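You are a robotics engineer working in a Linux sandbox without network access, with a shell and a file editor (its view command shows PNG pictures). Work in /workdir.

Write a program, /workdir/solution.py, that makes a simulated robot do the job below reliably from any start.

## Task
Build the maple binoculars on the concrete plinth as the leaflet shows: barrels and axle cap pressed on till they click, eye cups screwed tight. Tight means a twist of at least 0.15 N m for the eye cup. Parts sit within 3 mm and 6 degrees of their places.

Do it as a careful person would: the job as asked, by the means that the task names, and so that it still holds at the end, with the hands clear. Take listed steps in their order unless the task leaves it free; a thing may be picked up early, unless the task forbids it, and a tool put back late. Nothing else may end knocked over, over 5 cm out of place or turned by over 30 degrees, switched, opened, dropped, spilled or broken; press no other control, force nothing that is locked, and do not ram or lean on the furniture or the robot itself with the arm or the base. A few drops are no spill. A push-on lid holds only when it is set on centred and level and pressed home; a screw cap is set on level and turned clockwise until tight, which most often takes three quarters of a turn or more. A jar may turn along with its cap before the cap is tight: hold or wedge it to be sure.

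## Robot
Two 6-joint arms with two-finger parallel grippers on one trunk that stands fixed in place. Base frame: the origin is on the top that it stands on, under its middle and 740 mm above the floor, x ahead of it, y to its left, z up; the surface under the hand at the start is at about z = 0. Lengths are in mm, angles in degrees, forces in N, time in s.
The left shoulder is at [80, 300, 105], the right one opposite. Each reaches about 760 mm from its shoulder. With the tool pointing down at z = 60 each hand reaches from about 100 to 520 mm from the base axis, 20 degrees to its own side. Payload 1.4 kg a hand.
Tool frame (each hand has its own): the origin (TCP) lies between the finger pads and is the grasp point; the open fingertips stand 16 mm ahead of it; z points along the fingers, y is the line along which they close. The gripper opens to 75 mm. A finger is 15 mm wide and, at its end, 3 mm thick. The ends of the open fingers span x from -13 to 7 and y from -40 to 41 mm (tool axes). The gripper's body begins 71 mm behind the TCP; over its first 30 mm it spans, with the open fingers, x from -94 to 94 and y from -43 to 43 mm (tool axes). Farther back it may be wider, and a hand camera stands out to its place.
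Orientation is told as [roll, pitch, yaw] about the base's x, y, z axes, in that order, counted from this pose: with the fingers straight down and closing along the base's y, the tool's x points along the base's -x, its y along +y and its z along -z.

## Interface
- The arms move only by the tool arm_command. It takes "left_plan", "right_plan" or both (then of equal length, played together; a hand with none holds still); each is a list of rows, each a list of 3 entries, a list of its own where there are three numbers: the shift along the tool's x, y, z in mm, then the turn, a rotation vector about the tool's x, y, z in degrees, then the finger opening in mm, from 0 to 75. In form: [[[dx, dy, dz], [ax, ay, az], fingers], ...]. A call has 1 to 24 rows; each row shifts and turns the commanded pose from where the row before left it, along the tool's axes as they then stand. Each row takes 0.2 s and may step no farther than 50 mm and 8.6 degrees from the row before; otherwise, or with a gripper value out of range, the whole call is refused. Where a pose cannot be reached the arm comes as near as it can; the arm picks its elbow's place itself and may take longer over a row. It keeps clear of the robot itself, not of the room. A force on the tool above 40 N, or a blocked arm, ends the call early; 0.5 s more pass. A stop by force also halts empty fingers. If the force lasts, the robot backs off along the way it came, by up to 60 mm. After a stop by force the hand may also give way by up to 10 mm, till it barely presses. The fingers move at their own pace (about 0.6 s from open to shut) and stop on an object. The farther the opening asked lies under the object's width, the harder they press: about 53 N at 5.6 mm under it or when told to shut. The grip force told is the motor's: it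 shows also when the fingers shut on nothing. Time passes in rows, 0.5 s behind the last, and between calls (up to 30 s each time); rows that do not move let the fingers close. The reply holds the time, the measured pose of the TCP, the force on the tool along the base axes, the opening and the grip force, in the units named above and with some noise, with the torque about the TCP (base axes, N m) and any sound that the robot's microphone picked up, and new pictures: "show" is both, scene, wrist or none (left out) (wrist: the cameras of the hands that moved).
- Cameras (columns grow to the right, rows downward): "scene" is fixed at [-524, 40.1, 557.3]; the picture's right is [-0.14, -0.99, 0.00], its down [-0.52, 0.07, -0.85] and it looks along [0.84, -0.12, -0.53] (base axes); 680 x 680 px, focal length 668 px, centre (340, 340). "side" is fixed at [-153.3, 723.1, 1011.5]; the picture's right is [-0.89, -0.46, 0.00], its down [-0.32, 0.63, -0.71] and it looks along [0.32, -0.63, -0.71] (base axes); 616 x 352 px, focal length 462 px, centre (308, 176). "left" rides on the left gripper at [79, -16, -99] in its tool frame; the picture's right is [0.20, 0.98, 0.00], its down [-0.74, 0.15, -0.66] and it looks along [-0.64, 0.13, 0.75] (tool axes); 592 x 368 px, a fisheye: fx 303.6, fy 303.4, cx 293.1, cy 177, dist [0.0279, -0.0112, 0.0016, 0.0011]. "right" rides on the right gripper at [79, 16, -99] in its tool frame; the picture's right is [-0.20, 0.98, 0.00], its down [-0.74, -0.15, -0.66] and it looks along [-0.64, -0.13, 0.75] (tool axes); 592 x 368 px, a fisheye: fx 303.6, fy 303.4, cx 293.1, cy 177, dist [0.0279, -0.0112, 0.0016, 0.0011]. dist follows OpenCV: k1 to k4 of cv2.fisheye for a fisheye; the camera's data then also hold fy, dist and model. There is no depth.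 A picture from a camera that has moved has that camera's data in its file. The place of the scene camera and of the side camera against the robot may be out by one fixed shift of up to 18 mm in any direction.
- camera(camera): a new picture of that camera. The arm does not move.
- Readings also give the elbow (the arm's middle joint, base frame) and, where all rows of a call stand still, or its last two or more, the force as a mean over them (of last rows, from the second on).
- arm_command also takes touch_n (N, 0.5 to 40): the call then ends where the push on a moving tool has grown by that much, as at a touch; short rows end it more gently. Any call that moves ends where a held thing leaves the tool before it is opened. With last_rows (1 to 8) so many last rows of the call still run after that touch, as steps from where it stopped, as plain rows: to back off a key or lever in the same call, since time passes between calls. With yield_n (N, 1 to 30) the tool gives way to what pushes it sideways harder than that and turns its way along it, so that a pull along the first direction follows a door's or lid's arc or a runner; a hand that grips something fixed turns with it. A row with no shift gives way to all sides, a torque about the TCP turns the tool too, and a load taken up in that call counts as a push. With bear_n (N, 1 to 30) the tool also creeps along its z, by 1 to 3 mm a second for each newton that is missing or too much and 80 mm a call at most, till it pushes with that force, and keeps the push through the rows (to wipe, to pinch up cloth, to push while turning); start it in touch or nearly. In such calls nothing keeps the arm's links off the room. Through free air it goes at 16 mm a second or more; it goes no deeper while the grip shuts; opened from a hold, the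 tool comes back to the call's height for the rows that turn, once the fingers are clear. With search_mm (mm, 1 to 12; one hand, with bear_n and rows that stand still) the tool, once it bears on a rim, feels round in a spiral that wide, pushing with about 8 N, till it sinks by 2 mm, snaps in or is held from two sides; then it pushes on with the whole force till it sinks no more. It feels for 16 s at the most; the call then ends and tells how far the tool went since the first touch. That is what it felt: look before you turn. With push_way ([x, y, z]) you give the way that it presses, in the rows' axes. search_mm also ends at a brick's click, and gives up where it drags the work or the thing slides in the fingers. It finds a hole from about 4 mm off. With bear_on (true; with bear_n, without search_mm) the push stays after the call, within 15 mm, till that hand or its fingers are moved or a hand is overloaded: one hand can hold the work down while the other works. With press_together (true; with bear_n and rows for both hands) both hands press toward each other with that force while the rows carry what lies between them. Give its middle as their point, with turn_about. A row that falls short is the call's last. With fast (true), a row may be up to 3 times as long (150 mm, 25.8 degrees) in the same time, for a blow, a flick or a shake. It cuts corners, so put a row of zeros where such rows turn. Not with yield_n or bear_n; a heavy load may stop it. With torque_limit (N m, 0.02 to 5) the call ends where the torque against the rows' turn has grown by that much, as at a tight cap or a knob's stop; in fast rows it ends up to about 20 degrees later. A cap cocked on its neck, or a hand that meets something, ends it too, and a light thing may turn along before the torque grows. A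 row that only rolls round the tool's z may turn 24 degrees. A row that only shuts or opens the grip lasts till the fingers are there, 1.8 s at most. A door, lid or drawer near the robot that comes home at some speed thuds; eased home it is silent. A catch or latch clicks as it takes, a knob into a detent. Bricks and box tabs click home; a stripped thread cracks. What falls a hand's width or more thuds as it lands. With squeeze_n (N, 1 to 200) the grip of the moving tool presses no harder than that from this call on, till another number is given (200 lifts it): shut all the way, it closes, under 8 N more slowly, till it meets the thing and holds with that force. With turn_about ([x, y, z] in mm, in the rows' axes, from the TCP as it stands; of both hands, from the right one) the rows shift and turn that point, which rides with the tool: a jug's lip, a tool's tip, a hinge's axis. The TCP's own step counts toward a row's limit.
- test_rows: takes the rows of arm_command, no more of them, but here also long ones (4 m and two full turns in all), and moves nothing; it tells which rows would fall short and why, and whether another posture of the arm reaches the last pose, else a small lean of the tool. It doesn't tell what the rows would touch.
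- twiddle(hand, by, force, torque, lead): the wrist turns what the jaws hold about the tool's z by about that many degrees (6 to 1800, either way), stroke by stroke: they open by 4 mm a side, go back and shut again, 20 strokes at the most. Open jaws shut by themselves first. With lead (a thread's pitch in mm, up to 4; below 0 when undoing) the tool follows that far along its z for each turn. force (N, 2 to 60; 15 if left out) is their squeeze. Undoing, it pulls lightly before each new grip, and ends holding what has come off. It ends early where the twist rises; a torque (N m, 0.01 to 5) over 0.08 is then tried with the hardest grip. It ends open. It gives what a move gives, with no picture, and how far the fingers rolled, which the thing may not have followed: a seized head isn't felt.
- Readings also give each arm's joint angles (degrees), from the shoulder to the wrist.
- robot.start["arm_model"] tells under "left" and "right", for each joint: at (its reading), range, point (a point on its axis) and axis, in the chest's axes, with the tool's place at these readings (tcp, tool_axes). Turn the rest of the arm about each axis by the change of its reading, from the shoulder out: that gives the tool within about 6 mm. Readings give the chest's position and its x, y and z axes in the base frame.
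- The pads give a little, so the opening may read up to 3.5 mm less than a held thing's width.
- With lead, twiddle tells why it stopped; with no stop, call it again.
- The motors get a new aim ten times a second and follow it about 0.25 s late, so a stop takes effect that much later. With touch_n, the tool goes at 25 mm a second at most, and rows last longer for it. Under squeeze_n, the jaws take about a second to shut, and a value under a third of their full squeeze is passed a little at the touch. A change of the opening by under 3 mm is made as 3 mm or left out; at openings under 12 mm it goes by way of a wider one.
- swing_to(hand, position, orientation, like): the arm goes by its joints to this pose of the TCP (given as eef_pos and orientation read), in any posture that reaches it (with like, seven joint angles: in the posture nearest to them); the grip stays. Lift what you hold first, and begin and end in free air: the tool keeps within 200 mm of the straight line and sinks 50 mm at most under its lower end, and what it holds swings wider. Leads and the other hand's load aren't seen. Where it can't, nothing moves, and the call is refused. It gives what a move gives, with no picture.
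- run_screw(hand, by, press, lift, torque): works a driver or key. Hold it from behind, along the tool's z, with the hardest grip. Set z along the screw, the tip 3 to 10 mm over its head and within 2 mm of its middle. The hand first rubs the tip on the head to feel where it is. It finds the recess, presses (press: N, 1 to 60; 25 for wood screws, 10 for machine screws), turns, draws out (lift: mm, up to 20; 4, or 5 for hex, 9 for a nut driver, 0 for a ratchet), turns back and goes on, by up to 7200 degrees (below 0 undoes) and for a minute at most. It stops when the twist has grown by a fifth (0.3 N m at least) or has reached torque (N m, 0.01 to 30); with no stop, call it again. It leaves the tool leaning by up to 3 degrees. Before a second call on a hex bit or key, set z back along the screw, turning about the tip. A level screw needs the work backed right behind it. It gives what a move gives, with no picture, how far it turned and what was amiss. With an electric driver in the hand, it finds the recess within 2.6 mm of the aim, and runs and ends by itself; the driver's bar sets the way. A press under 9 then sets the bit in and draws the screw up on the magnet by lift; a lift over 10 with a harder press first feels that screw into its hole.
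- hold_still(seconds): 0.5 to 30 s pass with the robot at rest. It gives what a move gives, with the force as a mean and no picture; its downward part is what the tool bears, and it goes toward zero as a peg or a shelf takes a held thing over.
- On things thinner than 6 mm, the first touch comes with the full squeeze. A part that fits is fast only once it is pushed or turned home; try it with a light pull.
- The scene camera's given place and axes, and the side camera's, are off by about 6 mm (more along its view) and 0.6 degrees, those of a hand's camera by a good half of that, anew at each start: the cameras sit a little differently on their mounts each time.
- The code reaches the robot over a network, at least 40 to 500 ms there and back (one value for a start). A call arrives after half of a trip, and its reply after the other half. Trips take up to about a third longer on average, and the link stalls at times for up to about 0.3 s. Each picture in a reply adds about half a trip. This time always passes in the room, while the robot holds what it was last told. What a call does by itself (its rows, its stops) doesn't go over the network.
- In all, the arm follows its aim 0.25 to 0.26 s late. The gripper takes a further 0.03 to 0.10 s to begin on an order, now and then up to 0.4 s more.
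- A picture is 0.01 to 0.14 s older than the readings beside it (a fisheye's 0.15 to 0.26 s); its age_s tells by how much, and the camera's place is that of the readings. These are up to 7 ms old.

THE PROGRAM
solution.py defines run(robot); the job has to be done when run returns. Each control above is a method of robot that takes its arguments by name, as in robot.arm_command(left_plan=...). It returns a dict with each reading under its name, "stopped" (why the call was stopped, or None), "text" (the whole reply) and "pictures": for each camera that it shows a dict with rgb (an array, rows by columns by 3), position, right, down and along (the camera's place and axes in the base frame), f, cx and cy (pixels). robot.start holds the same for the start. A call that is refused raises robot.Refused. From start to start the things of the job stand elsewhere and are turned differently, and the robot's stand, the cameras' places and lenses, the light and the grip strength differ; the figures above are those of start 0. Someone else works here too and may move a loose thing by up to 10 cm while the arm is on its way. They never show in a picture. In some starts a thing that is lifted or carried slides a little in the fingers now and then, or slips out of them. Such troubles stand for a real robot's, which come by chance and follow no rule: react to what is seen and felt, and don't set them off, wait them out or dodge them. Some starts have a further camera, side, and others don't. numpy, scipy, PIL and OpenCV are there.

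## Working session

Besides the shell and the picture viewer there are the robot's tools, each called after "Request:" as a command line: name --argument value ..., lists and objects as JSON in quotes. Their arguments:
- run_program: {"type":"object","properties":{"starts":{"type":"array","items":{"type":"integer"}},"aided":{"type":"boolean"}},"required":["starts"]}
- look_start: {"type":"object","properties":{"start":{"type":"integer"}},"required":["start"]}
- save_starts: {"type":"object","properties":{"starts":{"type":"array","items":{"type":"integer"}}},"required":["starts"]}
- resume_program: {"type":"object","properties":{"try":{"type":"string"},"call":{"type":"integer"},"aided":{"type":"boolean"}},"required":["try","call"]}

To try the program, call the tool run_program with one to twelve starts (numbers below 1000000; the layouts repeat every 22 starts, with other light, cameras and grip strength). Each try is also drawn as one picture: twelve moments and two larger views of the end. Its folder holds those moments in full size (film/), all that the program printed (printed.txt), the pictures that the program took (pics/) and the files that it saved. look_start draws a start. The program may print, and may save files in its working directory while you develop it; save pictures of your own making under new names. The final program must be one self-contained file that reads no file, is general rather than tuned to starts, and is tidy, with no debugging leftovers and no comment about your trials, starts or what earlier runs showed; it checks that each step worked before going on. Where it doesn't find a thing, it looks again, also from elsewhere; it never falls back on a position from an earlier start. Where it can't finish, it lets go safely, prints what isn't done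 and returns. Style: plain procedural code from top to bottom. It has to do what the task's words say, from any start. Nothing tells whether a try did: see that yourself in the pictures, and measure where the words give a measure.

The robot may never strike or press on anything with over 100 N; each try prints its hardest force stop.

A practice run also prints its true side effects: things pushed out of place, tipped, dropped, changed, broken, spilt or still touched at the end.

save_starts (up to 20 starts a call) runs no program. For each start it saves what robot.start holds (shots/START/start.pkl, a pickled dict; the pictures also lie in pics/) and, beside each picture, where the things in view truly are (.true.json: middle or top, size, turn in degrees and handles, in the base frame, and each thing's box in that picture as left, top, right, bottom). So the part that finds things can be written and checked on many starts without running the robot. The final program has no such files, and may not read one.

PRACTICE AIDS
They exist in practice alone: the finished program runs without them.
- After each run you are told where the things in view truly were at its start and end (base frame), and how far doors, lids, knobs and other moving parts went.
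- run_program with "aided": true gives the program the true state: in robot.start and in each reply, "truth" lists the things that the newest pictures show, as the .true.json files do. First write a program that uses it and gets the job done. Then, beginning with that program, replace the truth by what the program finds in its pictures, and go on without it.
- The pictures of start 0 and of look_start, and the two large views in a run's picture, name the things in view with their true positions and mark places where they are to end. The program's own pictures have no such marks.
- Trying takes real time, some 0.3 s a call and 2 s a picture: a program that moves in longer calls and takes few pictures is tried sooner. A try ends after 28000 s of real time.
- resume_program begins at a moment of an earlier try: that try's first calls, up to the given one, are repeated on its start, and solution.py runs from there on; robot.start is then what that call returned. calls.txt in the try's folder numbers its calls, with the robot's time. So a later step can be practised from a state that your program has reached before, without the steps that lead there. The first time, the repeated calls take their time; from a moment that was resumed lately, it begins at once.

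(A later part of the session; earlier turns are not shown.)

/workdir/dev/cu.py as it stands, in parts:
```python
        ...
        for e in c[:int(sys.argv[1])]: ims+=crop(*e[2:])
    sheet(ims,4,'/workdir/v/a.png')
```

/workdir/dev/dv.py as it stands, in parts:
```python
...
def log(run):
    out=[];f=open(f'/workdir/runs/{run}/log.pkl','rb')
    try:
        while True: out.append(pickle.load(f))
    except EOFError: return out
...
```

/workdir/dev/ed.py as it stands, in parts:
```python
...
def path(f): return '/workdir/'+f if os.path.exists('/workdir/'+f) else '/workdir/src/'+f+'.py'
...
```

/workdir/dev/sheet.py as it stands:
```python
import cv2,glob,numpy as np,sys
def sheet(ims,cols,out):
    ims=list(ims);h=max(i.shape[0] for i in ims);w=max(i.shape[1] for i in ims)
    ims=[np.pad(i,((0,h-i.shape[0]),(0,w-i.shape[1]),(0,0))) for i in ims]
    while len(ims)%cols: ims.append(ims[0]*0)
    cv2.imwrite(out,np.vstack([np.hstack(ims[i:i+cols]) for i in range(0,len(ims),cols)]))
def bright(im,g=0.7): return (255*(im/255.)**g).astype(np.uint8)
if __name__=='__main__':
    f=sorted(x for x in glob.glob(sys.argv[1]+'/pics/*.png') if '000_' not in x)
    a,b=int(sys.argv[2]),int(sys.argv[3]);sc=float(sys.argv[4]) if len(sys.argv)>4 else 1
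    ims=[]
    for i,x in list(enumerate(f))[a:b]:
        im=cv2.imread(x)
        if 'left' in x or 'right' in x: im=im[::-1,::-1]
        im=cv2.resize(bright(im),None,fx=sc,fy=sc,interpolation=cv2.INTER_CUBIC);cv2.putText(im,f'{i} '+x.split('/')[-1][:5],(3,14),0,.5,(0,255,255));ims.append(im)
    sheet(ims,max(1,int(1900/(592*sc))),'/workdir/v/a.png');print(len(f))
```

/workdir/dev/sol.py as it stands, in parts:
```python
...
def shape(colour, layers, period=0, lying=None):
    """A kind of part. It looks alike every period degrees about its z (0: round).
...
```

```bash
cd /workdir; cp -r src /tmp/src_bak8; cat dev/hooks.py; cat dev/t7.py; cat dev/t1.py; cat dev/ed.py; cat /tmp/l2.py /tmp/lost.py
```

```text
"""Development hooks: wraps functions of the solution's namespace for logging. Not part of the final program."""
import sys,pickle,time,json,os,traceback;sys.path.insert(0,'/workdir/dev')
from dv import *
import types,builtins
class Budget(Exception): pass
class NS:
    def __init__(s,g): s.__dict__=g
def out(*a): print(*a,file=open('log.txt','a'))
class Proxy:
    def __init__(s,robot): s._r=robot;s.start=robot.start;s.n=0;s.pics=0;s.clock=robot.start.get('clock',0);s.last=robot.start;s.rgb=None;s.notes=[];s.truth=None
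    def __getattr__(s,name):
        f=getattr(s._r,name)
        if name=='Refused': return f
        def call(**kw):
            s.n+=1
            try: r=f(**kw)
            except Exception as e: out('   #%d %s REFUSED %s'%(s.n,name,e));s.notes.append('#%d refused %s'%(s.n,str(e)[:80]));raise
            pickle.dump((s.n,name,kw,{k:v for k,v in r.items() if k!='pictures'}),open('log.pkl','ab'))
            if 'clock' in r: s.clock=r['clock'];s.last=r
            if name=='camera': s.pics+=1;s.pic=list(r['pictures'].values())[0];s.rgb=s.pic['rgb'];s.truth=r.get('truth')
            ex=[l for l in r['text'].split('\n') if l and not l.startswith(('left_','right_','clock','chest','right joints','left joints','picture','Picture','truth','stops so far'))]
            if name not in('camera',) and (ex or r['stopped']):
                t='#%d %s %s'%(s.n,r['stopped'] or '',' | '.join(ex)[:300]);out('   !!',t)
                if ('leant' in t or r['stopped']) and 'torque grew' not in t: s.notes.append(t[:70])
            return r
        return call
SKIP=('robot','mishaps')
def install(g,robot,save=True,trace=()):
    S=NS(g);P=Proxy(robot);t0=time.time();H=types.SimpleNamespace(S=S,P=P,tag='',looks=0,verbose=True,out=out,depth=0)
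    def say(*a): out('[%d]'%P.n+' '*H.depth,*a)
    H.say=say
    def snap(name):
        d={k:v for k,v in vars(S.job).items() if k not in SKIP}
        forms={id(v):k for k,v in list(S.SHAPES.items())+[(k,v) for k,v in g.items() if isinstance(v,types.SimpleNamespace) and hasattr(v,'layers')]}
        class Pk(pickle.Pickler):
            def persistent_id(s,o): return forms.get(id(o))
        os.makedirs('st',exist_ok=True);Pk(open(f'st/{P.n:04d}_{name}.pkl','wb')).dump((P.n,d))
    H.snap=snap
    def load(path):
        class Un(pickle.Unpickler):
            def persistent_load(s,k): return S.SHAPES.get(k) or g[k]
        n,d=Un(open(glob.glob('/workdir/runs/'+path+'*')[0],'rb')).load();vars(S.job).clear();vars(S.job).update(d);S.job.robot=P;P.n=n;S.job.mishaps=(S.Trouble,P.Refused,ValueError,IndexError,TypeError)
        for t in S.job.fixtures+S.job.leaflet: t.built=True
        for t in S.job.steps: vars(t).setdefault('meant',None)
        for k,v in dict(tried=[],last_grip=np.eye(4),last_place=None,planned=[],heard='').items(): vars(S.job).setdefault(k,v)
        for a in S.job.arms.values():
            a.balls=S.hand_balls(a.mount[:3,3]);vars(a).setdefault('rows',99);vars(a.view).setdefault('doubted',{})
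            if hasattr(a,'lead') and len(a.lead)==4: a.aim=None;del a.lead
            if not hasattr(a,'lead'): a.lead=S.LEAD_MEAN.copy();a.lead_doubt=np.diag(S.LEAD_SPREAD.ravel()**2);a.sent=None if a.aim is None else S.chain(a.base,a.aim)[6];a.kick=np.array([S.KICK,S.KICK])
    H.load=load
    def resume():
        def miss(p):
            run,name=p.split('/st/');r=[x[3] for x in log(run) if x[0]<=int(name[:4]) and 'right_joint angles' in x[3]][-1]
            return sum(np.abs(np.subtract(r[k],robot.start[k])).sum() for k in('right_joint angles','left_joint angles'))
        p=min(open('/workdir/dev/resume.txt').read().split(),key=miss);out('resumed',p,miss(p));load(p);S.take_readings(robot.start)
    H.resume=resume
    look=g['look']
    def look2(arm,*a,**k):
        H.looks+=1
        if P.n>H.max_calls: raise Budget('dev calls')
        if save:
            pre=dict(arm=arm.name,strain=arm.strain,width=arm.width,errors={n:a_.error.copy() for n,a_ in S.job.arms.items()},doubt=S.job.doubt.astype(np.float32),call=P.n+1,
                     parts=[{**vars(p),'form':None,'holder':p.holder and p.holder.name} for p in S.job.parts],mounts={n:a_.mount for n,a_ in S.job.arms.items()})
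        h=S.held_by(arm);hp=h and h.pose
        v=look(arm,*a,**k)
        if save:
            os.makedirs('ov',exist_ok=True);pre['pic']={k:x for k,x in P.pic.items() if k!='rgb'};pre['png']=cv2.imencode('.png',P.rgb)[1];pre['truth']=P.truth
            pickle.dump(pre,open('ov/%04d.pkl'%P.n,'wb'))
            im=overlay(S,v,P.rgb,1.5);cv2.putText(im,'%d %s %s'%(P.n,arm.name,H.tag),(3,14),0,.5,(0,255,255));cv2.imwrite('ov/%04d.jpg'%P.n,im,[1,90])
        t=''
        if h:
            M=np.kron(np.eye(2),S.mount(arm)[:3,:3]);t='HELD lost'
            if h.number in v.seen: t='HELD %d%% step %s'%(100*v.seen[h.number].share,M@v.seen[h.number].step)+(' SLID' if S.norm(S.gap(hp,h.pose))>1e-9 else '')
        if H.verbose: say('look',arm.name[0],len(S.job.parts),t,' '.join('%s%d:%.0f'%(q.name.split()[-1][:3],q.number,100*v.seen[q.number].share) for q in S.job.parts if q.number in v.seen and (q.built or q.number==0 or S.norm(v.seen[q.number].pose[:3,3])<200)))
        return v
    g['look']=look2
    def parts():
        for q in sorted(S.job.parts,key=lambda q:q.name): w=S.world_pose(q);out('   ',q.number,q.name,w[:3,3],'slant %.1f'%S.slant(w),'yaw %.0f'%S.heading(w[:,2 if S.slant(w)>45 else 0]),'built'*q.built)
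    H.parts=parts
    def wrap(name,before=None,after=None,snapshot=False):
        if name not in g: return
        f=g[name]
        def w(*a,**k):
            if snapshot: snap(name)
            if before: say(name,before(*a,**k))
            H.depth+=1
            try: r=f(*a,**k)
            finally: H.depth-=1
            if after: say(name,'->',after(r,*a,**k))
            return r
        g[name]=w
    H.wrap=wrap
    def rel(arm):
        p=S.held_by(arm);st=getattr(H,'step',None)
        if not p or not st: return ''
        pl,d=S.seat(st);e=S.gap(pl,S.world_pose(p));w=S.world_pose(p);A=cam_axes(arm,pl)
        return 'al/ac %s over-top %.1f over-seat %.1f tilt %s yaw %.1f F %s w %.1f'%(A@e[:2],e[2]-d,e[2],A@w[:2,2]/S.DEG,S.off_seat(p,st)[3],P.last[arm.name+'_force'],arm.width)
    def cam_axes(arm,pl):
        u=S.unit((pl-S.tool_pose(arm)@S.mount(arm))[:2,3]);return np.array([u,[-u[1],u[0]]])
    H.rel=rel
    def st(arm,step,*a,**k): H.step=step;H.tag=step.name;return step.name
    def pk(grip):
        arm,part=grip.arm,grip.part;H.tag='pick '+part.name;H.step=None;T=part.pose@grip.tool
        return '%s %s%d at %s slant %.0f w %.0f cost %.1f tilt %.0f q %s -> %s slant %.0f q %s'%(arm.name,part.name,part.number,part.pose[:2,3].round(),S.slant(part.pose),grip.width,grip.cost,-np.arcsin(T[2,0])/S.DEG,S.solve(S.true_base(arm),T).round(),grip.goal[:3,3].round(),S.slant(grip.goal),S.solve(S.true_base(arm),grip.goal@grip.tool).round())
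    wrap('pick',pk,lambda r,grip:'width %.1f in hand off plan %s'%(grip.arm.width,S.gap(S.inv(grip.tool),S.in_hand(grip.part))),True)
    wrap('move_nearer',lambda step,part:part.name,lambda r,step,part:'%s %s slant %.1f'%(r,part.pose[:3,3],S.slant(part.pose)),True)
    wrap('carry_out',lambda step:'=== %d %s cpu %.0f real %.0f'%(step.number,step.name,time.process_time(),time.time()-t0),lambda r,step:'PLACED %s %s slant %.1f'%(step.name,S.off_seat(step.part,step),S.slant(step.part.pose)) if r else '',True)
    wrap('push_along',lambda p:'%s %s'%(p.part.name,p.part.pose[:2,3]),lambda r,p:'F %s'%P.last[S.job.working.name+'_force'],True)
    H.push=lambda r:r and '%s cost %.0f tip %s track %s q %s tilt %.0f'%(r.arm.name,r.cost,((r.part.pose@r.tool@[.7,0,16,1])[:3]-r.part.pose[:3,3]).round(),r.track[:2].round(),S.solve(S.true_base(r.arm),r.part.pose@r.tool).round(),180-S.slant(r.part.pose@r.tool));wrap('best_push',None,lambda r,part:H.push(r));wrap('level_out',None,lambda r,arm,goal:rel(arm))
    wrap('best_move',None,lambda r,step,part:r and 'cost %.1f onward %.1f'%(r.cost,r.onward_cost))
    f_anchor=g['anchor']
    def anchor(arm):
        q=arm.told.copy();st=arm.strain.copy();f_anchor(arm)
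        if S.norm(arm.told-q)>.35: say('anchor moved',arm.told-q,'strain',st,'->',arm.strain)
    g['anchor']=anchor
    wrap('label_sign',None,lambda r,v:'%.1f'%r)
    wrap('screw_tight',lambda p:'',None,True);wrap('best_stroke',None,lambda r,p:'%s tilt %d yaws %s cost %.1f'%(r.arm.name,r.tilt,r.yaws[[0,-1]],r.cost))
    wrap('turn_through',None,lambda r,arm,p:'%s Tz %s w %.1f grip %s z %.2f'%(r,[x for n,x in H.tz if n>=P.n-H.since(arm)],arm.width,P.last[arm.name+'_grip_force'],[S.off_seat(s.part,s)[2] for s in S.job.steps if s.part][-1]))
    H.tz=[];f_cmd=g['command'];H.t0=0
    def command(arm,aims,*a,**k):
        if 'torque_limit' in k: H.tz=[]
        r=f_cmd(arm,aims,*a,**k);H.tz.append((P.n,r[arm.name+'_wrist_torque'][2]));return r
    g['command']=command;H.since=lambda arm:999
    wrap('find_on_guides',None,lambda r,arm,step,part:'%.2f %s'%(r,S.off_seat(part,step)));wrap('finish',lambda:'')
    wrap('search',lambda *a,**k:str(S.lacking()));wrap('set_aside',lambda a:'',None,True);wrap('survey',None,lambda r:(H.parts(),'')[1])
    H.budget=10;H.max_calls=2000
    def print2(*a):
        say('PRINT',*a);builtins.print(P.n,*a)
        if isinstance(sys.exc_info()[1],(ValueError,IndexError,TypeError)): out(traceback.format_exc())
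        if 'Trying again' in str(a[0]):
            H.budget-=1
            if H.budget==0: raise Budget('dev budget')
    g['print']=print2
    wrap('put_on',st,None,True)
    wrap('engage',st,lambda r,arm,*a,**k:rel(arm),True)
    wrap('line_up',None,lambda r,arm,step,spin,o:'PECK want %s got %s yaw %.2f %.2f'%(*[cam_axes(arm,S.seat(step)[0])@S.seat(step)[0][:2,:2]@x[:2] for x in(o,r)],o[3],r[3]))
    for n in('dip','slide_home','press'): wrap(n,None,lambda r,arm,*a,**k:rel(arm)+' %s'%(r or ''))
    f_settle=g['settle']
    def settle(arm,point,goal,weights,*a,**k):
        n=P.n;m0=S.gap(S.tool_pose(arm)@point,goal);r=f_settle(arm,point,goal,weights,*a,**k)
        say('settle %d steps'%(P.n-n),m0,'->',S.gap(S.tool_pose(arm)@point,goal),'%.1f'%r);return r
    g['settle']=settle
    f_inch=g['inch']
    def inch(arm,change,*a,**k):
        q=arm.read.copy();kk=arm.kick.copy();r=f_inch(arm,change,*a,**k)
        pickle.dump((P.n,H.tag,q,kk,change,arm.read-q,arm.lead.copy()),open('inch.pkl','ab'));return r
    g['inch']=inch
    f_amend=g['amend']
    def amend(arm,now,goal,weights):
        q=arm.read.copy();f_amend(arm,now,goal,weights)
        if H.verbose>1: say('  amend',S.gap(now,goal),'%.1f'%S.norm(weights@S.gap(now,goal)),'dq',arm.read-q)
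    g['amend']=amend;H.step=None
    def finish():
        builtins.print('calls',P.n,'looks',H.looks,'real %.0f cpu %.0f'%(time.time()-t0,time.process_time()),P.notes[:4])
    H.finish=finish
    return H
_run=run
def run(robot):
    import sys,time;sys.path.insert(0,'/workdir/dev');import hooks
    g=globals();H=hooks.install(g,robot);H.max_calls=1900;H.budget=16
    seed=int(abs(sum(robot.start['right_joint angles']))*1000+np.asarray(robot.start['pictures']['right']['rgb']).sum())%2**31;R=np.random.default_rng(seed)
    F=Record(bias=None,drop=set(R.choice([0,2,6,7,9,10,11,12,13,14,15],2,replace=False)),fall=R.random()<0.3);H.say('FAULTS',F.drop,F.fall)
    f_seat,f_engage,f_let,f_put,f_slide=seat,engage,let_go,put_on,slide_home
    def seat2(step):
        p,d=f_seat(step);return (p if F.bias is None else shift(*F.bias)@p),d
    def engage2(arm,step,spin):
        if R.random()<(0.2 if step.number<9 else 0.35):
            a=R.uniform(0,6.28);F.bias=R.uniform(1.5,2.2)*np.array([np.cos(a),np.sin(a)]);H.say('BIAS',F.bias)
        if step.number==16 and F.fall:
            F.fall=False;F.bias=None;H.say('FALL');free_move(arm,straight(arm,shift(0,9,0)@world_pose(held_by(arm))));F.skip=True;return np.zeros(4)
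        try: return f_engage(arm,step,spin)
        except Trouble: F.bias=None;raise
    def slide2(*a):
        if vars(F).pop('skip',0): return
        try: return f_slide(*a)
        finally: F.bias=None
    def let2(arm,pose,spreads):
        F.bias=None;return f_let(arm,pose,spreads)
    def put2(arm,step):
        if step.number in F.drop:
            F.drop.discard(step.number);H.say('DROP',step.name,'from',world_pose(held_by(arm))[:3,3]);set_fingers(arm,min(arm.width+8,75));set_fingers(arm,0)
        return f_put(arm,step)
    g.update(seat=seat2,engage=engage2,let_go=let2,put_on=put2,slide_home=slide2)
    try: _run(H.P)
    except hooks.Budget as e: print(e)
    except Exception: hooks.out(hooks.traceback.format_exc());print(hooks.traceback.format_exc()[-160:])
    H.snap('end');H.finish()
_run=run
def run(robot):
    import sys,time;sys.path.insert(0,'/workdir/dev');import hooks
    H=hooks.install(globals(),robot)
    try: _run(H.P)
    except hooks.Budget as e: print(e)
    except Exception: hooks.out(hooks.traceback.format_exc());print(hooks.traceback.format_exc()[-160:])
    H.snap('end');H.finish()
import os
def path(f): return '/workdir/'+f if os.path.exists('/workdir/'+f) else '/workdir/src/'+f+'.py'
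def sub(f,a,b,n=1):
    f=path(f);s=open(f).read();assert a in s,(f,a);open(f,'w').write(s.replace(a,b) if n==0 else s.replace(a,b,n))
def cut(f,a,b,new):
    f=path(f);s=open(f).read();i=s.index(a);j=s.index(b,i+1) if b else len(s);open(f,'w').write(s[:i]+new+s[j:])
import sys;sys.argv.append('');__name__='x';exec(open('/tmp/lost.py').read())
def probe(run,a,b,name,pos,most=12,out='a'):
    H.load(run+'/st/'+sorted(glob.glob(f'/workdir/runs/{run}/st/*end*'))[0].split('/')[-1][:8]);ims=[]
    for n,d in views(run,a,b):
        v,rgb=restore(d);S.absorb(v)
        tr={tuple(t['centre']):t for t in d['truth'] or []}
        # gauge: nearest known standing part
        best=min(((np.hypot(*(np.array(c[:2])-pos[:2])),np.array(c),t) for c,t in tr.items() if t['name']!=name and c[2]<20 and 'lens' in t['name'] or 'plinth' in t['name']),key=lambda x:x[0])
        if len(S.job.parts)<10: continue
        q=min(S.job.parts,key=lambda q:np.hypot(*(q.pose[:2,3]-best[1][:2]))+1e3*(q.name.split()[-1] not in best[2]['name']))
        p=np.array(pos)+np.r_[q.pose[:2,3]-best[1][:2],0]
        c=S.apply(S.inv(v.pose),p);px=S.project(v,c)
        if not S.within(v,px,10) or S.norm(c)>420 or S.sample(v.hand,px): continue
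        found,blind=S.patches(v,[name]);t=''
        for pa in found:
            if S.norm(pa.pixel-px)<30:
                kinds=[k for k,f in S.SHAPES.items() if f.colour==pa.colour];sc=[]
                for k in kinds:
                    for ov,nm,pose in S.guesses(v,pa.blob,k,blind):
                        if ov>.5:
                            part=S.add_part(nm,pose);fit=S.try_part(v,part,farthest=3);S.forget(part)
                            sc.append('%s%s %.2f+%.2f'%(nm[:6],'L'*int(S.lies(pose)),ov,fit.share if fit else 0))
                t+=' | %s area %d whole %.2f %s'%(pa.colour,pa.area,pa.whole,sc)
        print(n,'d %.0f'%S.norm(c),t)
        if len(ims)<most:
            x,y=px.round().astype(int);pad=lambda im:cv2.copyMakeBorder(im,50,50,50,50,0)[y:y+100,x:x+100][::-1,::-1]
            im=np.hstack([cv2.resize(pad(bright(rgb[...,::-1])),None,fx=2,fy=2),cv2.resize(pad(PAL[v.colours]//(1+blind[...,None])),None,fx=2,fy=2,interpolation=0)]);cv2.putText(im,str(n),(3,14),0,.5,(0,255,255));ims.append(im)
    sheet(ims,3,f'/workdir/v/{out}.png')
if __name__=='x' and sys.argv[1]=='go':
    probe('039_start37',705,770,'short eyepiece',(278,-341,7),6,'a')
    probe('039_start21',1048,1110,'short eyepiece',(324,-281,7),6,'b')
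    probe('039_start31',1419,1580,'eye cup',(502,-246,13),6,'c')
    probe('039_start24',20,245,'short eyepiece',(757,-323,7),9,'d')
    sheet([cv2.imread(f'/workdir/v/{k}.png') for k in 'abc'],1,'/workdir/v/e.png')
exec(open('/tmp/off.py').read())
from dv import *
import glob,pickle
def views(run,a,b):
    for f in sorted(glob.glob(f'/workdir/runs/{run}/ov/*.pkl')):
        n=int(f[-8:-4])
        if a<=n<=b: yield n,pickle.load(open(f,'rb'))
def restore(d):
    arm=S.job.arms[d['arm']]
    for k,a in S.job.arms.items(): a.error=d['errors'][k].copy()
    arm.strain=d['strain'];arm.width=d['width']
    S.job.parts[:]=[S.Record(**{**p,'form':S.SHAPES[p['name']],'holder':p['holder'] and S.job.arms[p['holder']]}) for p in d['parts']]
    S.job.doubt=d['doubt'].astype(float)
    rgb=cv2.imdecode(d['png'],1);return S.new_view({**d['pic'],'rgb':rgb},arm.name),rgb
if __name__=='__main__':
    for run,a,b,name in (('039_start37',705,840,'short eyepiece'),('039_start21',1048,1490,'short eyepiece'),('039_start31',1419,1900,'eye cup'),('039_start24',20,860,'short eyepiece')):
        pos={}
        for n,d in views(run,a,b):
            for t in d['truth'] or []:
                if t['name']==name and t['centre'][2]<30: pos.setdefault(tuple(t['centre']),[]).append(n)
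        print(run,{k:(len(v),v[:6]) for k,v in pos.items()})
    print(d['truth'][0])
```

```bash
cd /workdir; grep -v "stops so far" runs/039_start25/log.txt | grep -n -B14 -A6 "stopped in row" | cut -c1-260 | head -60; echo ......; grep -v "stops so far" runs/039_start21/log.txt | grep -n -B14 -A6 "stopped in row 3" | cut -c1-260 | head -60
```

```text
61-[95]   look r 18  bar4:92
62-[98]   settle 2 steps [ 1.91  0.39  1.54 -0.67 -0.45  0.13] -> [ 0.24  0.57 -0.19 -0.72  0.38 -0.59] 0.9
63-[100]   look r 18  bar4:91
64-[101]  pick -> width 54.7 in hand off plan [ 0.51 -0.83 -1.07  0.86  0.51 -0.29]
65-[104]  look r 18 HELD 91% step [ 0.02  0.04  0.   -0.03 -0.07 -0.05] bar4:92 pli0:92
66-[107]  look r 18 HELD 88% step [-0.04  0.02 -0.05 -0.03 -0.17 -0.04] bar4:89 pli0:100
67-[111]  look r 18  pli0:90
68-[111] move_nearer -> True [ 364.62 -582.29   -0.05] slant 0.0
69-[111] carry_out === 0 lens hood cpu 20 real 254
70-[111]  pick right lens hood1 at [277. -44.] slant 0 w 56 cost 5.7 tilt 17 q [ 50.  14. 111.  42.   9.  34.] -> [ 390. -259.   22.] slant 0 q [  8.  11. 110.  43.   3.  11.]
71-[116]   look r 18  pli0:92
72-[119]   look r 18  eye7:96 hou9:98 pli0:84 hoo1:80
73-[121]   settle 1 steps [ 0.24 -2.2  -0.28 -0.34  0.09 -0.23] -> [ 0.57  0.7  -0.1   0.4   0.12 -0.1 ] 0.8
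74-[123]   look r 18  eye7:100 hou9:98 pli0:82 hoo1:81
75:   !! #124 stopped in row 10 (right hand): the held thing left the tool; the commanded pose is now the measured one stopped in row 10 (right hand): the held thing left the tool; the commanded pose is now the measured one
76-[124] PRINT Trying again: the right arm was stopped on its way.
77-[126] PRINT Trying again: the lens hood has slipped out.
78-[127] search ['lens hood']
79-[129]  look r 18  pli0:93
80-[129] carry_out === 0 lens hood cpu 21 real 290
81-[129]  pick right lens hood11 at [ 226. -297.] slant 0 w 56 cost 6.0 tilt 17 q [  5. -22. 144.  52.  15.  64.] -> [ 390. -259.   22.] slant 0 q [  8.  11. 110.  43.   2.   6.]
--
582-[785]    look r 18  pli0:99 yok6:98
583-[790]    settle 4 steps [-0.68 -0.09 -2.33  0.08  0.06  0.16] -> [ 1.37 -0.56 -0.02  0.02 -0.32 -0.06] 1.1
584-[792]    look r 18  pli0:98 yok6:99
585-[794]   pick -> width 28.4 in hand off plan [-0.74 -0.86  0.11  0.51 -0.08  0.15]
586-[797]   look r 18 HELD 98% step [ 0.04  0.04 -0.13 -0.18  0.09  0.04] yok6:98
587-[800]   look r 18 HELD 98% step [-0.04 -0.03  0.   -0.22 -0.01  0.1 ] eye7:99 yok6:98
588-[804]   look r 18  
589-[804]  move_nearer -> True [148.96  14.1   -0.01] slant 0.0
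590-[804] carry_out -> 
591-[804] carry_out === 9 yoke cpu 62 real 1537
592-[804]  best_move -> cost 28.1 onward 23.1
593-[804]  pick right yoke6 at [149.  14.] slant 0 w 30 cost 23.5 tilt -30 q [ 58.  30. 104.  59. -29.  65.] -> [ 365. -213.  142.] slant 0 q [ 34.  10.  97.  75.  29. -87.]
594-[808]   look r 18  
595-[811]   look r 18  yok6:80
596:   !! #813 stopped in row 3 (right hand): the force on the tool passed its limit at 40 N (the readings are from after the stop); the commanded pose is now the measured one stopped in row 3 (right hand): the force on the tool passed its limit at 40 N (the r
597-[813]   settle 1 steps [-2.37 -0.65 -3.05 -0.29  0.16  0.23] -> [ 0.46 -0.72  0.46 -0.04  0.   -0.23] 0.8
598-[816]   look r 18  yok6:92
599-[817]  pick -> width 28.8 in hand off plan [ 0.58 -0.73 -0.06  0.3  -0.16  0.23]
600-[817]  put_on yoke
601-[820]   look r 18 HELD 90% step [ 0.48 -0.04 -0.77 -0.43  0.24  0.02] bri2:100 pli0:100 hou1:75 yok6:91
602-[823]   look r 18 HELD 84% step [ 0.35  0.   -0.64 -0.74  0.04 -0.23] pli0:100 hou1:76 yok6:84
--
858-[1219]   look r 18  bri2:88 eye7:88 cup8:89 hou12:88 eye13:97 cap15:89 hou1:91 yok6:91 rin0:89
859-[1221]   settle 2 steps [ 0.71  1.46 -0.2  -0.15 -0.15  0.14] -> [ 0.13 -0.58 -0.37 -0.89  0.1  -0.93] 1.0
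860-[1223]   turn_through -> False Tz [0.17] w 27.4 grip 60.2 z 1.63
861-[1227]   look r 18  bri2:88 eye7:97 cup8:90 hou12:91 eye13:97 cap15:81 rin17:56 hou1:88 yok6:96 rin0:87
862-[1229]   settle 2 steps [-0.5   0.64 -0.14 -0.02 -0.13  0.14] -> [-0.07 -0.01 -0.53 -0.78 -0.46  0.8 ] 0.8
863-[1231]   turn_through -> False Tz [0.12] w 27.4 grip 60.4 z 1.35
864-[1235]   look r 18  bri2:82 eye7:91 cup8:94 hou12:89 eye13:97 cap15:93 rin17:53 hou1:87 yok6:93 rin0:90
865-[1235]   settle 0 steps [ 0.49  0.14  0.13 -0.18  0.1   0.02] -> [ 0.49  0.14  0.13 -0.18  0.1   0.02] 0.6
866-[1237]   turn_through -> False Tz [0.12] w 27.4 grip 59.9 z 1.01
867-[1241]   look r 18  bri2:94 eye7:94 cup8:95 hou12:87 eye13:93 cap15:93 rin17:59 hou1:89 yok6:95 rin0:92
868-[1244]   settle 3 steps [-0.32  1.51 -0.67 -0.12 -0.08  0.21] -> [-0.57  0.23  0.47 -0.72 -0.27 -0.44] 1.1
869-[1246]   turn_through -> False Tz [0.16] w 27.4 grip 59.8 z 0.68
870-[1250]   look r 18  bri2:83 eye7:97 cup8:95 hou12:87 eye13:87 cap15:87 hou1:92 yok6:96 rin0:87
871-[1251]   settle 1 steps [ 1.07  1.38  0.73  0.06 -0.15  0.08] -> [ 0.03 -0.27  0.11 -0.44  0.11 -0.1 ] 0.5
872:   !! #1253 stopped in row 5 (right hand): the torque grew by the amount asked; the commanded pose is now the measured one stopped in row 5 (right hand): the torque grew by the amount asked; the commanded pose is now the measured one
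873-[1256]   turn_through -> True Tz [-0.12, 0.41, 0.51] w 27.4 grip 60.1 z 0.39
......
1064-[1655]   turn_through -> False Tz [0.08] w 27.4 grip 59.1 z 0.16
1065-[1659]   look r 18  bri1:73 hou3:86 hou5:81 cup7:90 cap16:78 eye8:85
1066-[1662]   settle 3 steps [ 1.4   0.64  0.87  0.02 -0.02  0.21] -> [-0.1  -0.06 -0.02 -0.17  0.38  0.08] 0.3
1067-[1664]   turn_through -> False Tz [0.14] w 27.4 grip 58.8 z -0.04
1068-[1668]   look r 18  bri1:68 hou3:87 hou5:86 cup7:96 rin13:52 cap16:69 eye8:74
1069-[1670]   settle 2 steps [ 0.75  2.47  0.58 -0.05 -0.23  0.34] -> [-0.05 -0.02  0.02 -0.73  0.19 -1.02] 0.6
1070-   !! #1672 stopped in row 13 (right hand): the torque grew by the amount asked; the commanded pose is now the measured one stopped in row 13 (right hand): the torque grew by the amount asked; the commanded pose is now the measured one
1071-[1677]   turn_through -> True Tz [-0.1, 0.35, 0.37, 0.44, 0.47] w 27.4 grip 59.3 z -0.34
1072-[1681]   look r 18  bri1:71 hou3:78 hou5:65 cup7:86 bar17:93 pli0:90 eye8:81
1073-[1681] carry_out -> PLACED eye cup [-0.22 -1.07 -0.68  0.  ] slant 0.3
1074-[1681] carry_out === 16 eye cup cpu 168 real 3658
1075-[1681]  pick right eye cup15 at [ 709. -456.] slant 0 w 31 cost 9.3 tilt 49 q [-13.  64.  43.  26.   1.   1.] -> [ 390. -235.  180.] slant 0 q [ 16. -19. 114.  38.  11.  10.]
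1076-[1683]   look r 18  cup15:90
1077-[1686]   look r 18  cup15:87
1078:   !! #1691 stopped in row 3 (right hand): the force on the tool passed its limit at 40 N (the readings are from after the stop); the commanded pose is now the measured one stopped in row 3 (right hand): the force on the tool passed its limit at 40 N (the
1079-[1694]   settle 7 steps [-0.45  0.73 -1.96  0.11  0.31  0.02] -> [-0.74 -1.38 -0.8  -0.3   0.29 -0.43] 1.4
1080-[1696]   look r 18  cup15:70
1081-[1697]  pick -> width 27.2 in hand off plan [ 2.94 -0.83 -1.43  0.79  1.49  0.07]
1082-[1697]  put_on eye cup
1083-[1700]   look r 18 HELD 67% step [-0.92  0.04  0.23 -0.67  2.93  0.85] SLID hou3:97 cup7:99 rin11:91 cap16:81 cup15:67 eye8:93
1084-[1703]   look r 18 HELD 63% step [ 0.27 -0.03 -0.22  0.14 -0.37 -0.18] hou3:74 cup7:97 rin11:87 rin13:87 cap16:88 cup15:63 eye8:96
```

```bash
cd /workdir; cat > /tmp/fs.py <<'E'
import sys;sys.path.insert(0,'/workdir/dev')
from dv import *
for run,n in(('039_start25',813),('039_start21',1691)):
    for x in log(run):
        if n-3<=x[0]<=n+1 and x[1]!='camera':
            r=x[3];print(x[0],x[1],len(x[2].get('right_plan',[])),x[2].get('right_plan',[0])[-3:],r['right_eef_pos'],r['right_force'],r['right_wrist_torque'],r['right_joint angles'],r['right_gripper_width'],r['clock'])
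            if x[0]==n: print(r['text'][:600])
    print()
E
python3 /tmp/fs.py; grep -h -i "hardest\|force stop" runs/039_*/printed.txt runs/039_*/calls.txt | head; grep -c "passed its limit" runs/03[89]_*/log.txt
```

```text
810 arm_command 12 [[[0.0, 0.0, 0.0], [0.0, -0.0, -0.0], 48.2], [[0.0, 0.0, 0.0], [0.0, -0.0, -0.0], 48.2], [[0.2, -0.1, -11.4], [-0.88, -1.23, -1.14], 48.2]] [126.6, 19.6, 34.9] [0.4, 0.7, -0.2] [-0.04, 0.03, 0.0] [57.5, 28.6, 0.0, 101.7, 64.2, 61.1, 66.4] 48.6 1184.4
812 arm_command 6 [[[-0.0, 0.0, 0.0], [-0.0, 0.0, -0.0], 48.2], [[-0.0, 0.0, 0.0], [-0.0, 0.0, -0.0], 48.2], [[2.3, 1.2, -12.1], [-1.24, -0.36, -1.12], 48.2]] [123.6, 19.7, 26.3] [-1.9, -0.5, -0.2] [0.0, 0.01, -0.01] [57.9, 28.9, 0.0, 103.2, 61.8, 61.1, 66.8] 48.6 1186.5
813 arm_command 3 [[[-2.6, -3.3, 27.2], [2.81, 0.66, 1.01], 48.2], [[2.2, 2.0, -26.1], [-2.74, -0.63, -1.05], 48.2], [[0.0, 0.0, 0.0], [-0.0, 0.0, 0.0], 48.2]] [121.4, 20.1, 23.2] [-0.1, -0.4, 0.8] [0.02, -0.12, 0.05] [58.3, 29.4, 0.0, 103.4, 61.4, 61.0, 66.8] 48.6 1187.6
clock: 1187.6
left_eef_pos: [203.7, 299.5, 168.2]
left_orientation: [-2.0, -4.1, -1.8]
left_force: [-0.9, -0.2, -0.3]
left_wrist_torque: [0.02, -0.02, -0.03]
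left_gripper_width: 74.9
left_grip_force: 0.0
left_joint angles: [-1.4, -21.0, 0.0, 111.1, 85.8, 87.8, -3.1]
left_elbow: [-13.8, 298.0, 351.9]
right_eef_pos: [121.4, 20.1, 23.2]
right_orientation: [-2.7, 31.9, -12.9]
right_force: [-0.1, -0.4, 0.8]
right_wrist_torque: [0.02, -0.12, 0.05]
right_gripper_width: 48.6
right_grip_force: 0.2
right_joint angles: [58.3, 29.4, 0.0, 103.4, 61.4, 61.0, 66.8]
right_elbow: [137.9, -173.1, 335.0]
right j
814 swing_to 0 [0] [122.0, 20.1, 23.3] [0.7, 0.0, -1.1] [-0.01, -0.01, 0.03] [58.2, 29.4, 0.0, 103.4, 61.4, 61.0, 66.8] 48.6 1188.4

1688 arm_command 3 [[[9.6, 4.8, -2.0], [-1.86, 2.17, -0.04], 49], [[-8.4, -5.0, 1.3], [1.71, -2.02, 0.02], 49], [[-0.0, 0.0, 0.0], [0.0, 0.0, 0.0], 49]] [711.2, -453.4, 39.6] [0.2, 0.4, 0.1] [0.03, -0.04, 0.01] [-13.0, 62.0, 0.0, 43.8, 21.8, 91.6, 1.0] 49.4 2498.2
1689 arm_command 3 [[[9.5, 5.5, -2.0], [-1.91, 2.28, -0.02], 49], [[-9.6, -5.5, 1.5], [1.91, -2.28, 0.02], 49], [[0.0, -0.0, -0.0], [0.0, 0.0, 0.0], 49]] [710.2, -453.2, 39.9] [-7.2, 1.3, -2.3] [-0.01, -0.07, 0.0] [-12.9, 61.8, 0.0, 43.7, 22.2, 91.5, 0.9] 49.4 2499.7
1690 arm_command 3 [[[23.1, 5.6, 21.2], [-1.87, 1.0, -0.01], 49], [[-22.7, -4.9, -20.7], [1.88, -1.18, 0.01], 49], [[-0.0, -0.0, 0.0], [-0.0, -0.0, 0.0], 49]] [712.1, -452.9, 41.6] [-12.0, 2.1, -3.2] [-0.03, -0.14, 0.0] [-12.8, 61.9, 0.0, 43.6, 21.7, 91.6, 1.0] 49.4 2500.9
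1691 arm_command 5 [[[-23.5, -2.7, -12.1], [1.06, -2.7, -0.0], 49], [[-23.7, -2.8, -12.0], [1.06, -2.69, 0.04], 49], [[0.0, -0.0, 0.0], [-0.0, -0.0, 0.0], 49]] [707.5, -451.9, 27.9] [-2.8, 0.6, 0.9] [0.0, 0.1, -0.04] [-12.9, 62.2, 0.0, 45.1, 21.4, 91.5, 0.9] 49.4 2502.1
clock: 2502.1
left_eef_pos: [215.0, 297.5, 166.5]
left_orientation: [-1.3, -6.3, 0.8]
left_force: [0.8, 0.5, 0.0]
left_wrist_torque: [0.0, 0.0, -0.01]
left_gripper_width: 37.7
left_grip_force: 0.1
left_joint angles: [-0.5, -20.6, 0.0, 111.1, 83.3, 88.7, 0.3]
left_elbow: [-13.1, 299.2, 352.1]
right_eef_pos: [707.5, -451.9, 27.9]
right_orientation: [-0.3, -51.3, -14.4]
right_force: [-2.8, 0.6, 0.9]
right_wrist_torque: [0.0, 0.1, -0.04]
right_gripper_width: 49.4
right_grip_force: 0.0
right_joint angles: [-12.9, 62.2, 0.0, 45.1, 21.4, 91.5, 0.9]
right_elbow: [306.8, -356.9, 228.0]
right joints all
1692 swing_to 0 [0] [707.2, -454.0, 28.3] [1.2, -0.8, -0.4] [0.02, 0.01, 0.02] [-13.1, 62.2, 0.0, 45.0, 21.5, 91.5, 0.9] 49.4 2502.9

runs/038_start22/log.txt:0
runs/038_start24/log.txt:0
runs/038_start26/log.txt:0
runs/038_start28/log.txt:0
runs/038_start29/log.txt:0
runs/038_start30/log.txt:0
runs/038_start33/log.txt:0
runs/038_start34/log.txt:0
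runs/038_start35/log.txt:0
runs/038_start36/log.txt:0
runs/038_start38/log.txt:0
runs/038_start41/log.txt:0
runs/039_start20/log.txt:0
runs/039_start21/log.txt:1
runs/039_start22/log.txt:0
runs/039_start23/log.txt:0
runs/039_start24/log.txt:0
runs/039_start25/log.txt:1
runs/039_start27/log.txt:0
runs/039_start31/log.txt:0
runs/039_start32/log.txt:0
runs/039_start37/log.txt:0
runs/039_start39/log.txt:0
runs/039_start40/log.txt:0
```

```bash
cd /workdir; grep -v "stops so far" runs/039_start21/log.txt | sed -n 1085,1135p | cut -c1-230
```

```text
[1705]    settle 1 steps [ 1.25  0.43  1.73 -0.25 -0.31  0.27] -> [ 0.67  0.05  1.22 -0.08 -0.15 -0.14] 0.8
[1705]   level_out -> al/ac [-0.66 -0.13] over-top 3.3 over-seat 11.9 tilt [ 0.16 -0.06] yaw 0.0 F [-0.4, 1.3, -0.3] w 27.2
[1705]   engage eye cup
[1706]     look r 18 HELD 63% step [ 0.68  0.12 -0.67  0.1  -0.28 -0.14] hou3:88 cup7:95 rin11:90 rin13:91 yok6:92 cap16:92 cup15:64 eye8:97
[1708]     settle 2 steps [-0.84 -0.77  1.36  0.22 -1.2  -0.14] -> [ 0.16 -0.44 -0.1   1.62 -0.96 -1.5 ] 1.6
[1709]     look r 18 HELD 61% step [-0.06 -0.12  0.17  0.27 -0.26 -0.37] hou3:88 cup7:98 rin11:80 rin13:73 yok6:94 cap16:92 cup15:62 eye8:97
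[1711]     settle 2 steps [-0.11  0.92 -0.55  1.83 -0.87 -1.16] -> [-0.07 -0.05 -0.48  0.94 -0.9  -0.5 ] 0.8
[1712]     look r 18 HELD 62% step [ 0.13  0.03  0.07 -0.04 -0.26  0.05] hou3:91 cup7:98 rin11:80 rin13:93 yok6:88 cap16:100 cup15:63 eye8:94
[1714]     settle 2 steps [ 0.14 -0.49 -0.65  0.86 -0.91 -0.55] -> [ 0.07  0.27 -3.13 -0.07 -0.52  0.34] 2.9
[1715]     look r 18 HELD 63% step [ 0.13 -0.06 -0.03  0.09 -0.32 -0.13] hou3:91 cup7:99 rin11:87 rin13:63 yok6:90 cap16:92 cup15:63 eye8:97
[1718]     settle 3 steps [ 0.39 -1.12 -2.09 -0.2  -0.65 -0.05] -> [-0.85 -0.2   2.41  1.48 -1.41 -1.1 ] 1.5
[1719]     look r 18 HELD 61% step [ 0.34  0.07 -0.2   0.07 -0.21 -0.1 ] hou3:83 cup7:97 rin11:92 rin13:80 yok6:88 cap16:92 cup15:61 eye8:94
[1721]     settle 2 steps [-0.76  0.24  2.19  1.41 -1.33 -0.95] -> [-0.58 -0.35  1.65  0.89 -1.24 -0.59] 1.3
[1722]     look r 18 HELD 86% step [ 2.29 -0.15 -1.3   0.1   8.13 -0.29] SLID hou3:91 cup7:97 rin11:86 rin13:80 yok6:94 cap16:91 cup15:86 eye8:94
[1723]      settle 0 steps [-0.96 -0.41 -0.1   0.08  0.13  0.15] -> [-0.96 -0.41 -0.1   0.08  0.13  0.15] 0.7
[1723]     level_out -> al/ac [-0.54  0.01] over-top 7.6 over-seat 16.2 tilt [-1.09 -0.35] yaw 0.0 F [0.3, 0.0, -1.6] w 27.2
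[1724]     look r 18 HELD 73% step [-0.59 -0.04 -0.85  0.1   4.17 -0.16] SLID hou3:81 cup7:99 rin11:89 rin13:92 yok6:85 cap16:95 cup15:74 eye8:99
[1726]     settle 2 steps [-0.92  0.54 -4.64  0.33 -3.88  0.23] -> [ 0.09 -0.52  0.05 -0.38 -4.94  0.63] 2.1
[1727]     look r 18 HELD 82% step [ 2.39 -0.09 -0.36  0.04  6.7  -0.09] SLID hou3:85 cup7:100 rin11:100 rin13:88 yok6:84 cap16:89 cup15:82 eye8:97
[1729]     settle 2 steps [-2.27 -1.43  1.42 -0.44  0.46  0.54] -> [0.54 0.17 0.89 0.23 0.27 0.01] 2.6
[1730]     look r 18 HELD 72% step [ 1.05  0.1  -2.52  1.03  2.39 -1.15] SLID hou3:84 cup7:99 rin11:84 rin13:71 yok6:86 cap16:93 cup15:72 eye8:94
[1733]     settle 3 steps [ 3.07  0.13 -0.4   1.85 -1.97  0.09] -> [-0.02  0.1   0.69  2.06 -1.87 -0.04] 1.1
[1733]    line_up -> PECK want [-0.02  0.04] got [-0.17 -0.12] yaw 0.00 0.00
[1734]    dip -> al/ac [0.23 1.88] over-top -3.0 over-seat 5.6 tilt [1.71 2.26] yaw 0.0 F [-1.2, -1.1, -0.9] w 27.2 
[1736]    press -> al/ac [0.62 0.18] over-top -2.5 over-seat 6.1 tilt [1.68 2.23] yaw 0.0 F [1.0, 0.6, 2.1] w 27.2 
[1737]    dip -> al/ac [-1.96  0.15] over-top 4.7 over-seat 13.3 tilt [0.57 1.84] yaw 0.0 F [3.2, 1.3, -0.6] w 27.2 
[1738]     look r 18 HELD 76% step [-0.21  0.08 -0.71 -1.01  3.09  1.34] SLID cap16:63 cup15:76
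[1740]     settle 2 steps [ 2.74 -0.57  1.27  0.53 -5.32 -0.14] -> [ 3.13  0.2   2.03  0.95 -5.46 -0.6 ] 11.9
[1741]     look r 18 HELD 64% step [-0.08  0.03 -0.06  0.28 -0.99 -0.37] yok6:52 cup15:65
[1754]      settle 11 steps [ 7.43  0.09 10.84  0.4  -3.03 -0.12] -> [ 7.5   0.92  8.47  0.39 -2.37  0.04] 7.4
[1754]     level_out -> al/ac [-7.79 -2.29] over-top -1.0 over-seat 7.6 tilt [1.35 0.25] yaw 0.0 F [2.9, 0.4, 2.3] w 27.2
[1755]     look r 18 HELD 60% step [ 1.22  0.21  0.08 -0.5   3.33  0.65] SLID hou3:51 eye9:60 rin11:70 yok6:69 cap16:52 cup15:61
[1767]      settle 11 steps [10.52 -3.75  9.46 -0.25 -2.93 -0.73] -> [ 9.38 -0.7   9.44 -0.15 -2.82  0.14] 8.8
[1767]     level_out -> al/ac [-9.81 -0.98] over-top -2.0 over-seat 6.6 tilt [ 1.86 -0.24] yaw 0.0 F [-0.7, 0.6, 0.5] w 27.2
[1768]     look r 18 HELD 71% step [ 1.58  0.23 -0.39 -0.72  4.27  0.95] SLID cup7:65 yok6:62 cup15:72
[1781]      settle 12 steps [10.23 -1.99  7.89 -0.45 -2.87 -0.7 ] -> [ 9.43 -1.91  7.31 -0.33 -2.54  0.09] 8.2
[1781]     level_out -> al/ac [-9.99  0.11] over-top 0.1 over-seat 8.8 tilt [ 1.61 -0.45] yaw 0.0 F [0.0, 0.7, 2.3] w 27.2
[1782]     look r 18 HELD 93% step [-0.61 -0.03 -0.46  0.79 -6.09 -0.95] SLID cup7:78 cup15:94
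[1794]      settle 11 steps [ 3.69  0.31  9.83  0.77 -1.7  -0.13] -> [ 4.71 -0.    5.83  0.44 -1.39  0.13] 4.8
[1794]     level_out -> al/ac [-5.07 -1.21] over-top 1.6 over-seat 10.2 tilt [0.38 0.15] yaw 0.0 F [1.2, 0.7, 1.1] w 27.2
[1795]     look r 18 HELD 97% step [-0.11 -0.05 -0.06  0.18 -0.77 -0.24] cup7:69 cup15:98
[1797]     settle 2 steps [ 5.25  0.74  4.02  0.58 -1.61  0.15] -> [ 5.24  0.31  4.99  1.07 -1.71 -0.34] 21.2
[1798]     look r 18 HELD 91% step [ 0.03 -0.04 -0.38  0.22 -1.14 -0.29] cup7:63 eye9:59 cap16:52 cup15:91
[1801]     settle 3 steps [ 5.4  -0.19  4.14  0.91 -1.61 -0.39] -> [ 5.28  1.33  4.11  1.66 -1.55 -1.07] 21.0
[1802]     look r 18 HELD 97% step [ 0.09 -0.01 -0.37  0.13 -0.92 -0.17] cup7:68 rin11:53 cup15:97
[1804]     settle 2 steps [ 5.05  0.59  4.23  1.63 -1.63 -1.21] -> [ 5.17 -0.22  4.83  2.18 -1.76 -2.06] 20.7
[1805]     look r 18 HELD 90% step [ 0.08 -0.02 -0.03  0.02 -0.02 -0.03] cup7:62 eye9:51 rin11:51 yok6:60 cup15:90
[1807]     settle 2 steps [ 5.73 -0.39  5.29  2.19 -1.78 -2.11] -> [ 5.7  -0.82  5.26  1.43 -1.76 -1.22] 22.8
[1807]    line_up -> PECK want [ 1.01 -0.11] got [-6.06 -0.33] yaw 0.00 0.00
[1808]     look r 18 HELD 92% step [ 0.03 -0.01 -0.33  0.14 -1.05 -0.17] hou3:66 rin11:70 yok6:57 cup15:92 eye8:51
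[1810]     settle 2 steps [ 9.31 -3.13  7.08  1.21 -2.17 -1.53] -> [ 7.95 -0.97  6.44  1.58 -1.78 -0.93] 31.0
```

```bash
cd /workdir; ls runs/039_start25 | head -20; ls runs/ | tail -5; python3 - <<'E'
import sys;sys.path.insert(0,'/workdir/dev')
from dv import *
for run,n in(('039_start25',813),('039_start21',1691)):
    for x in log(run):
        if x[0]==n: print(x[3]['text'][500:],[k for k in x[3] if not k.startswith(('left_','right_'))])
    print(log(run)[-1][3]['text'][-300:])
E
```

```text
calls.txt
film
film.png
inch.pkl
log.pkl
log.txt
ov
pics
printed.txt
solution.py
st
039_start31
039_start32
039_start37
039_start39
039_start40
joint angles: [58.3, 29.4, 0.0, 103.4, 61.4, 61.0, 66.8]
right_elbow: [137.9, -173.1, 335.0]
right joints allow a turn about the tool's z of: [50.0, -190.0]
chest position: [-0.0, 0.0, 104.9]
chest axes: [[1.0, 0.0, 0.0], [0.0, 1.0, 0.0], [0.0, 0.0, 1.0]]
stops so far: 1, the hardest at 40 N
stopped in row 3 (right hand): the force on the tool passed its limit at 40 N (the readings are from after the stop); the commanded pose is now the measured one ['stopped', 'text', 'clock', "right joints allow a turn about the tool's z of", 'chest position', 'chest axes', 'stops so far', 'stopped in row 3 (right hand)', 'truth']
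0.0
right_joint angles: [0.1, -20.8, 0.0, 111.0, 86.5, 89.6, 1.4]
right_elbow: [-14.0, -300.0, 351.9]
right joints allow a turn about the tool's z of: [60.0, -70.0]
chest position: [-0.0, 0.0, 104.9]
chest axes: [[1.0, 0.0, 0.0], [0.0, 1.0, 0.0], [0.0, 0.0, 1.0]]
stops so far: 1, the hardest at 40 N
gles: [-12.9, 62.2, 0.0, 45.1, 21.4, 91.5, 0.9]
right_elbow: [306.8, -356.9, 228.0]
right joints allow a turn about the tool's z of: [120.0, -120.0]
chest position: [0.2, 0.0, 105.1]
chest axes: [[1.0, 0.0, 0.0001], [0.0, 1.0, 0.0], [-0.0001, 0.0, 1.0]]
stops so far: 1, the hardest at 40 N
stopped in row 3 (right hand): the force on the tool passed its limit at 40 N (the readings are from after the stop); the commanded pose is now the measured one ['stopped', 'text', 'clock', "right joints allow a turn about the tool's z of", 'chest position', 'chest axes', 'stops so far', 'stopped in row 3 (right hand)', 'truth']
right_joint angles: [19.1, -24.0, 0.0, 117.6, 29.8, 108.8, 10.5]
right_elbow: [-22.9, -328.1, 346.1]
right joints allow a turn about the tool's z of: [110.0, -130.0]
chest position: [0.2, 0.0, 105.1]
chest axes: [[1.0, 0.0, 0.0], [0.0, 1.0, 0.0], [0.0, 0.0, 1.0]]
stops so far: 1, the hardest at 40 N
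```

```bash
cd /workdir; cat > /tmp/v1.py <<'E'
import sys;sys.path.insert(0,'/workdir/dev')
from dv import *
import glob
ims=[]
for n in (1696,1700,1719,1722,1727,1730,1738,1755,1795):
    im=cv2.imread(f'/workdir/runs/039_start21/ov/{n}.jpg');h,w=im.shape[:2]
    c=im[int(h*.25):int(h*.95),int(w*.28):int(w*.72)];c=cv2.resize(c,None,fx=1.25,fy=1.25);cv2.putText(c,str(n),(3,14),0,.5,(0,255,255));ims.append(c)
sheet(ims,3,'/workdir/v/a.png')
E
python3 /tmp/v1.py
```

```text
(no output)
```

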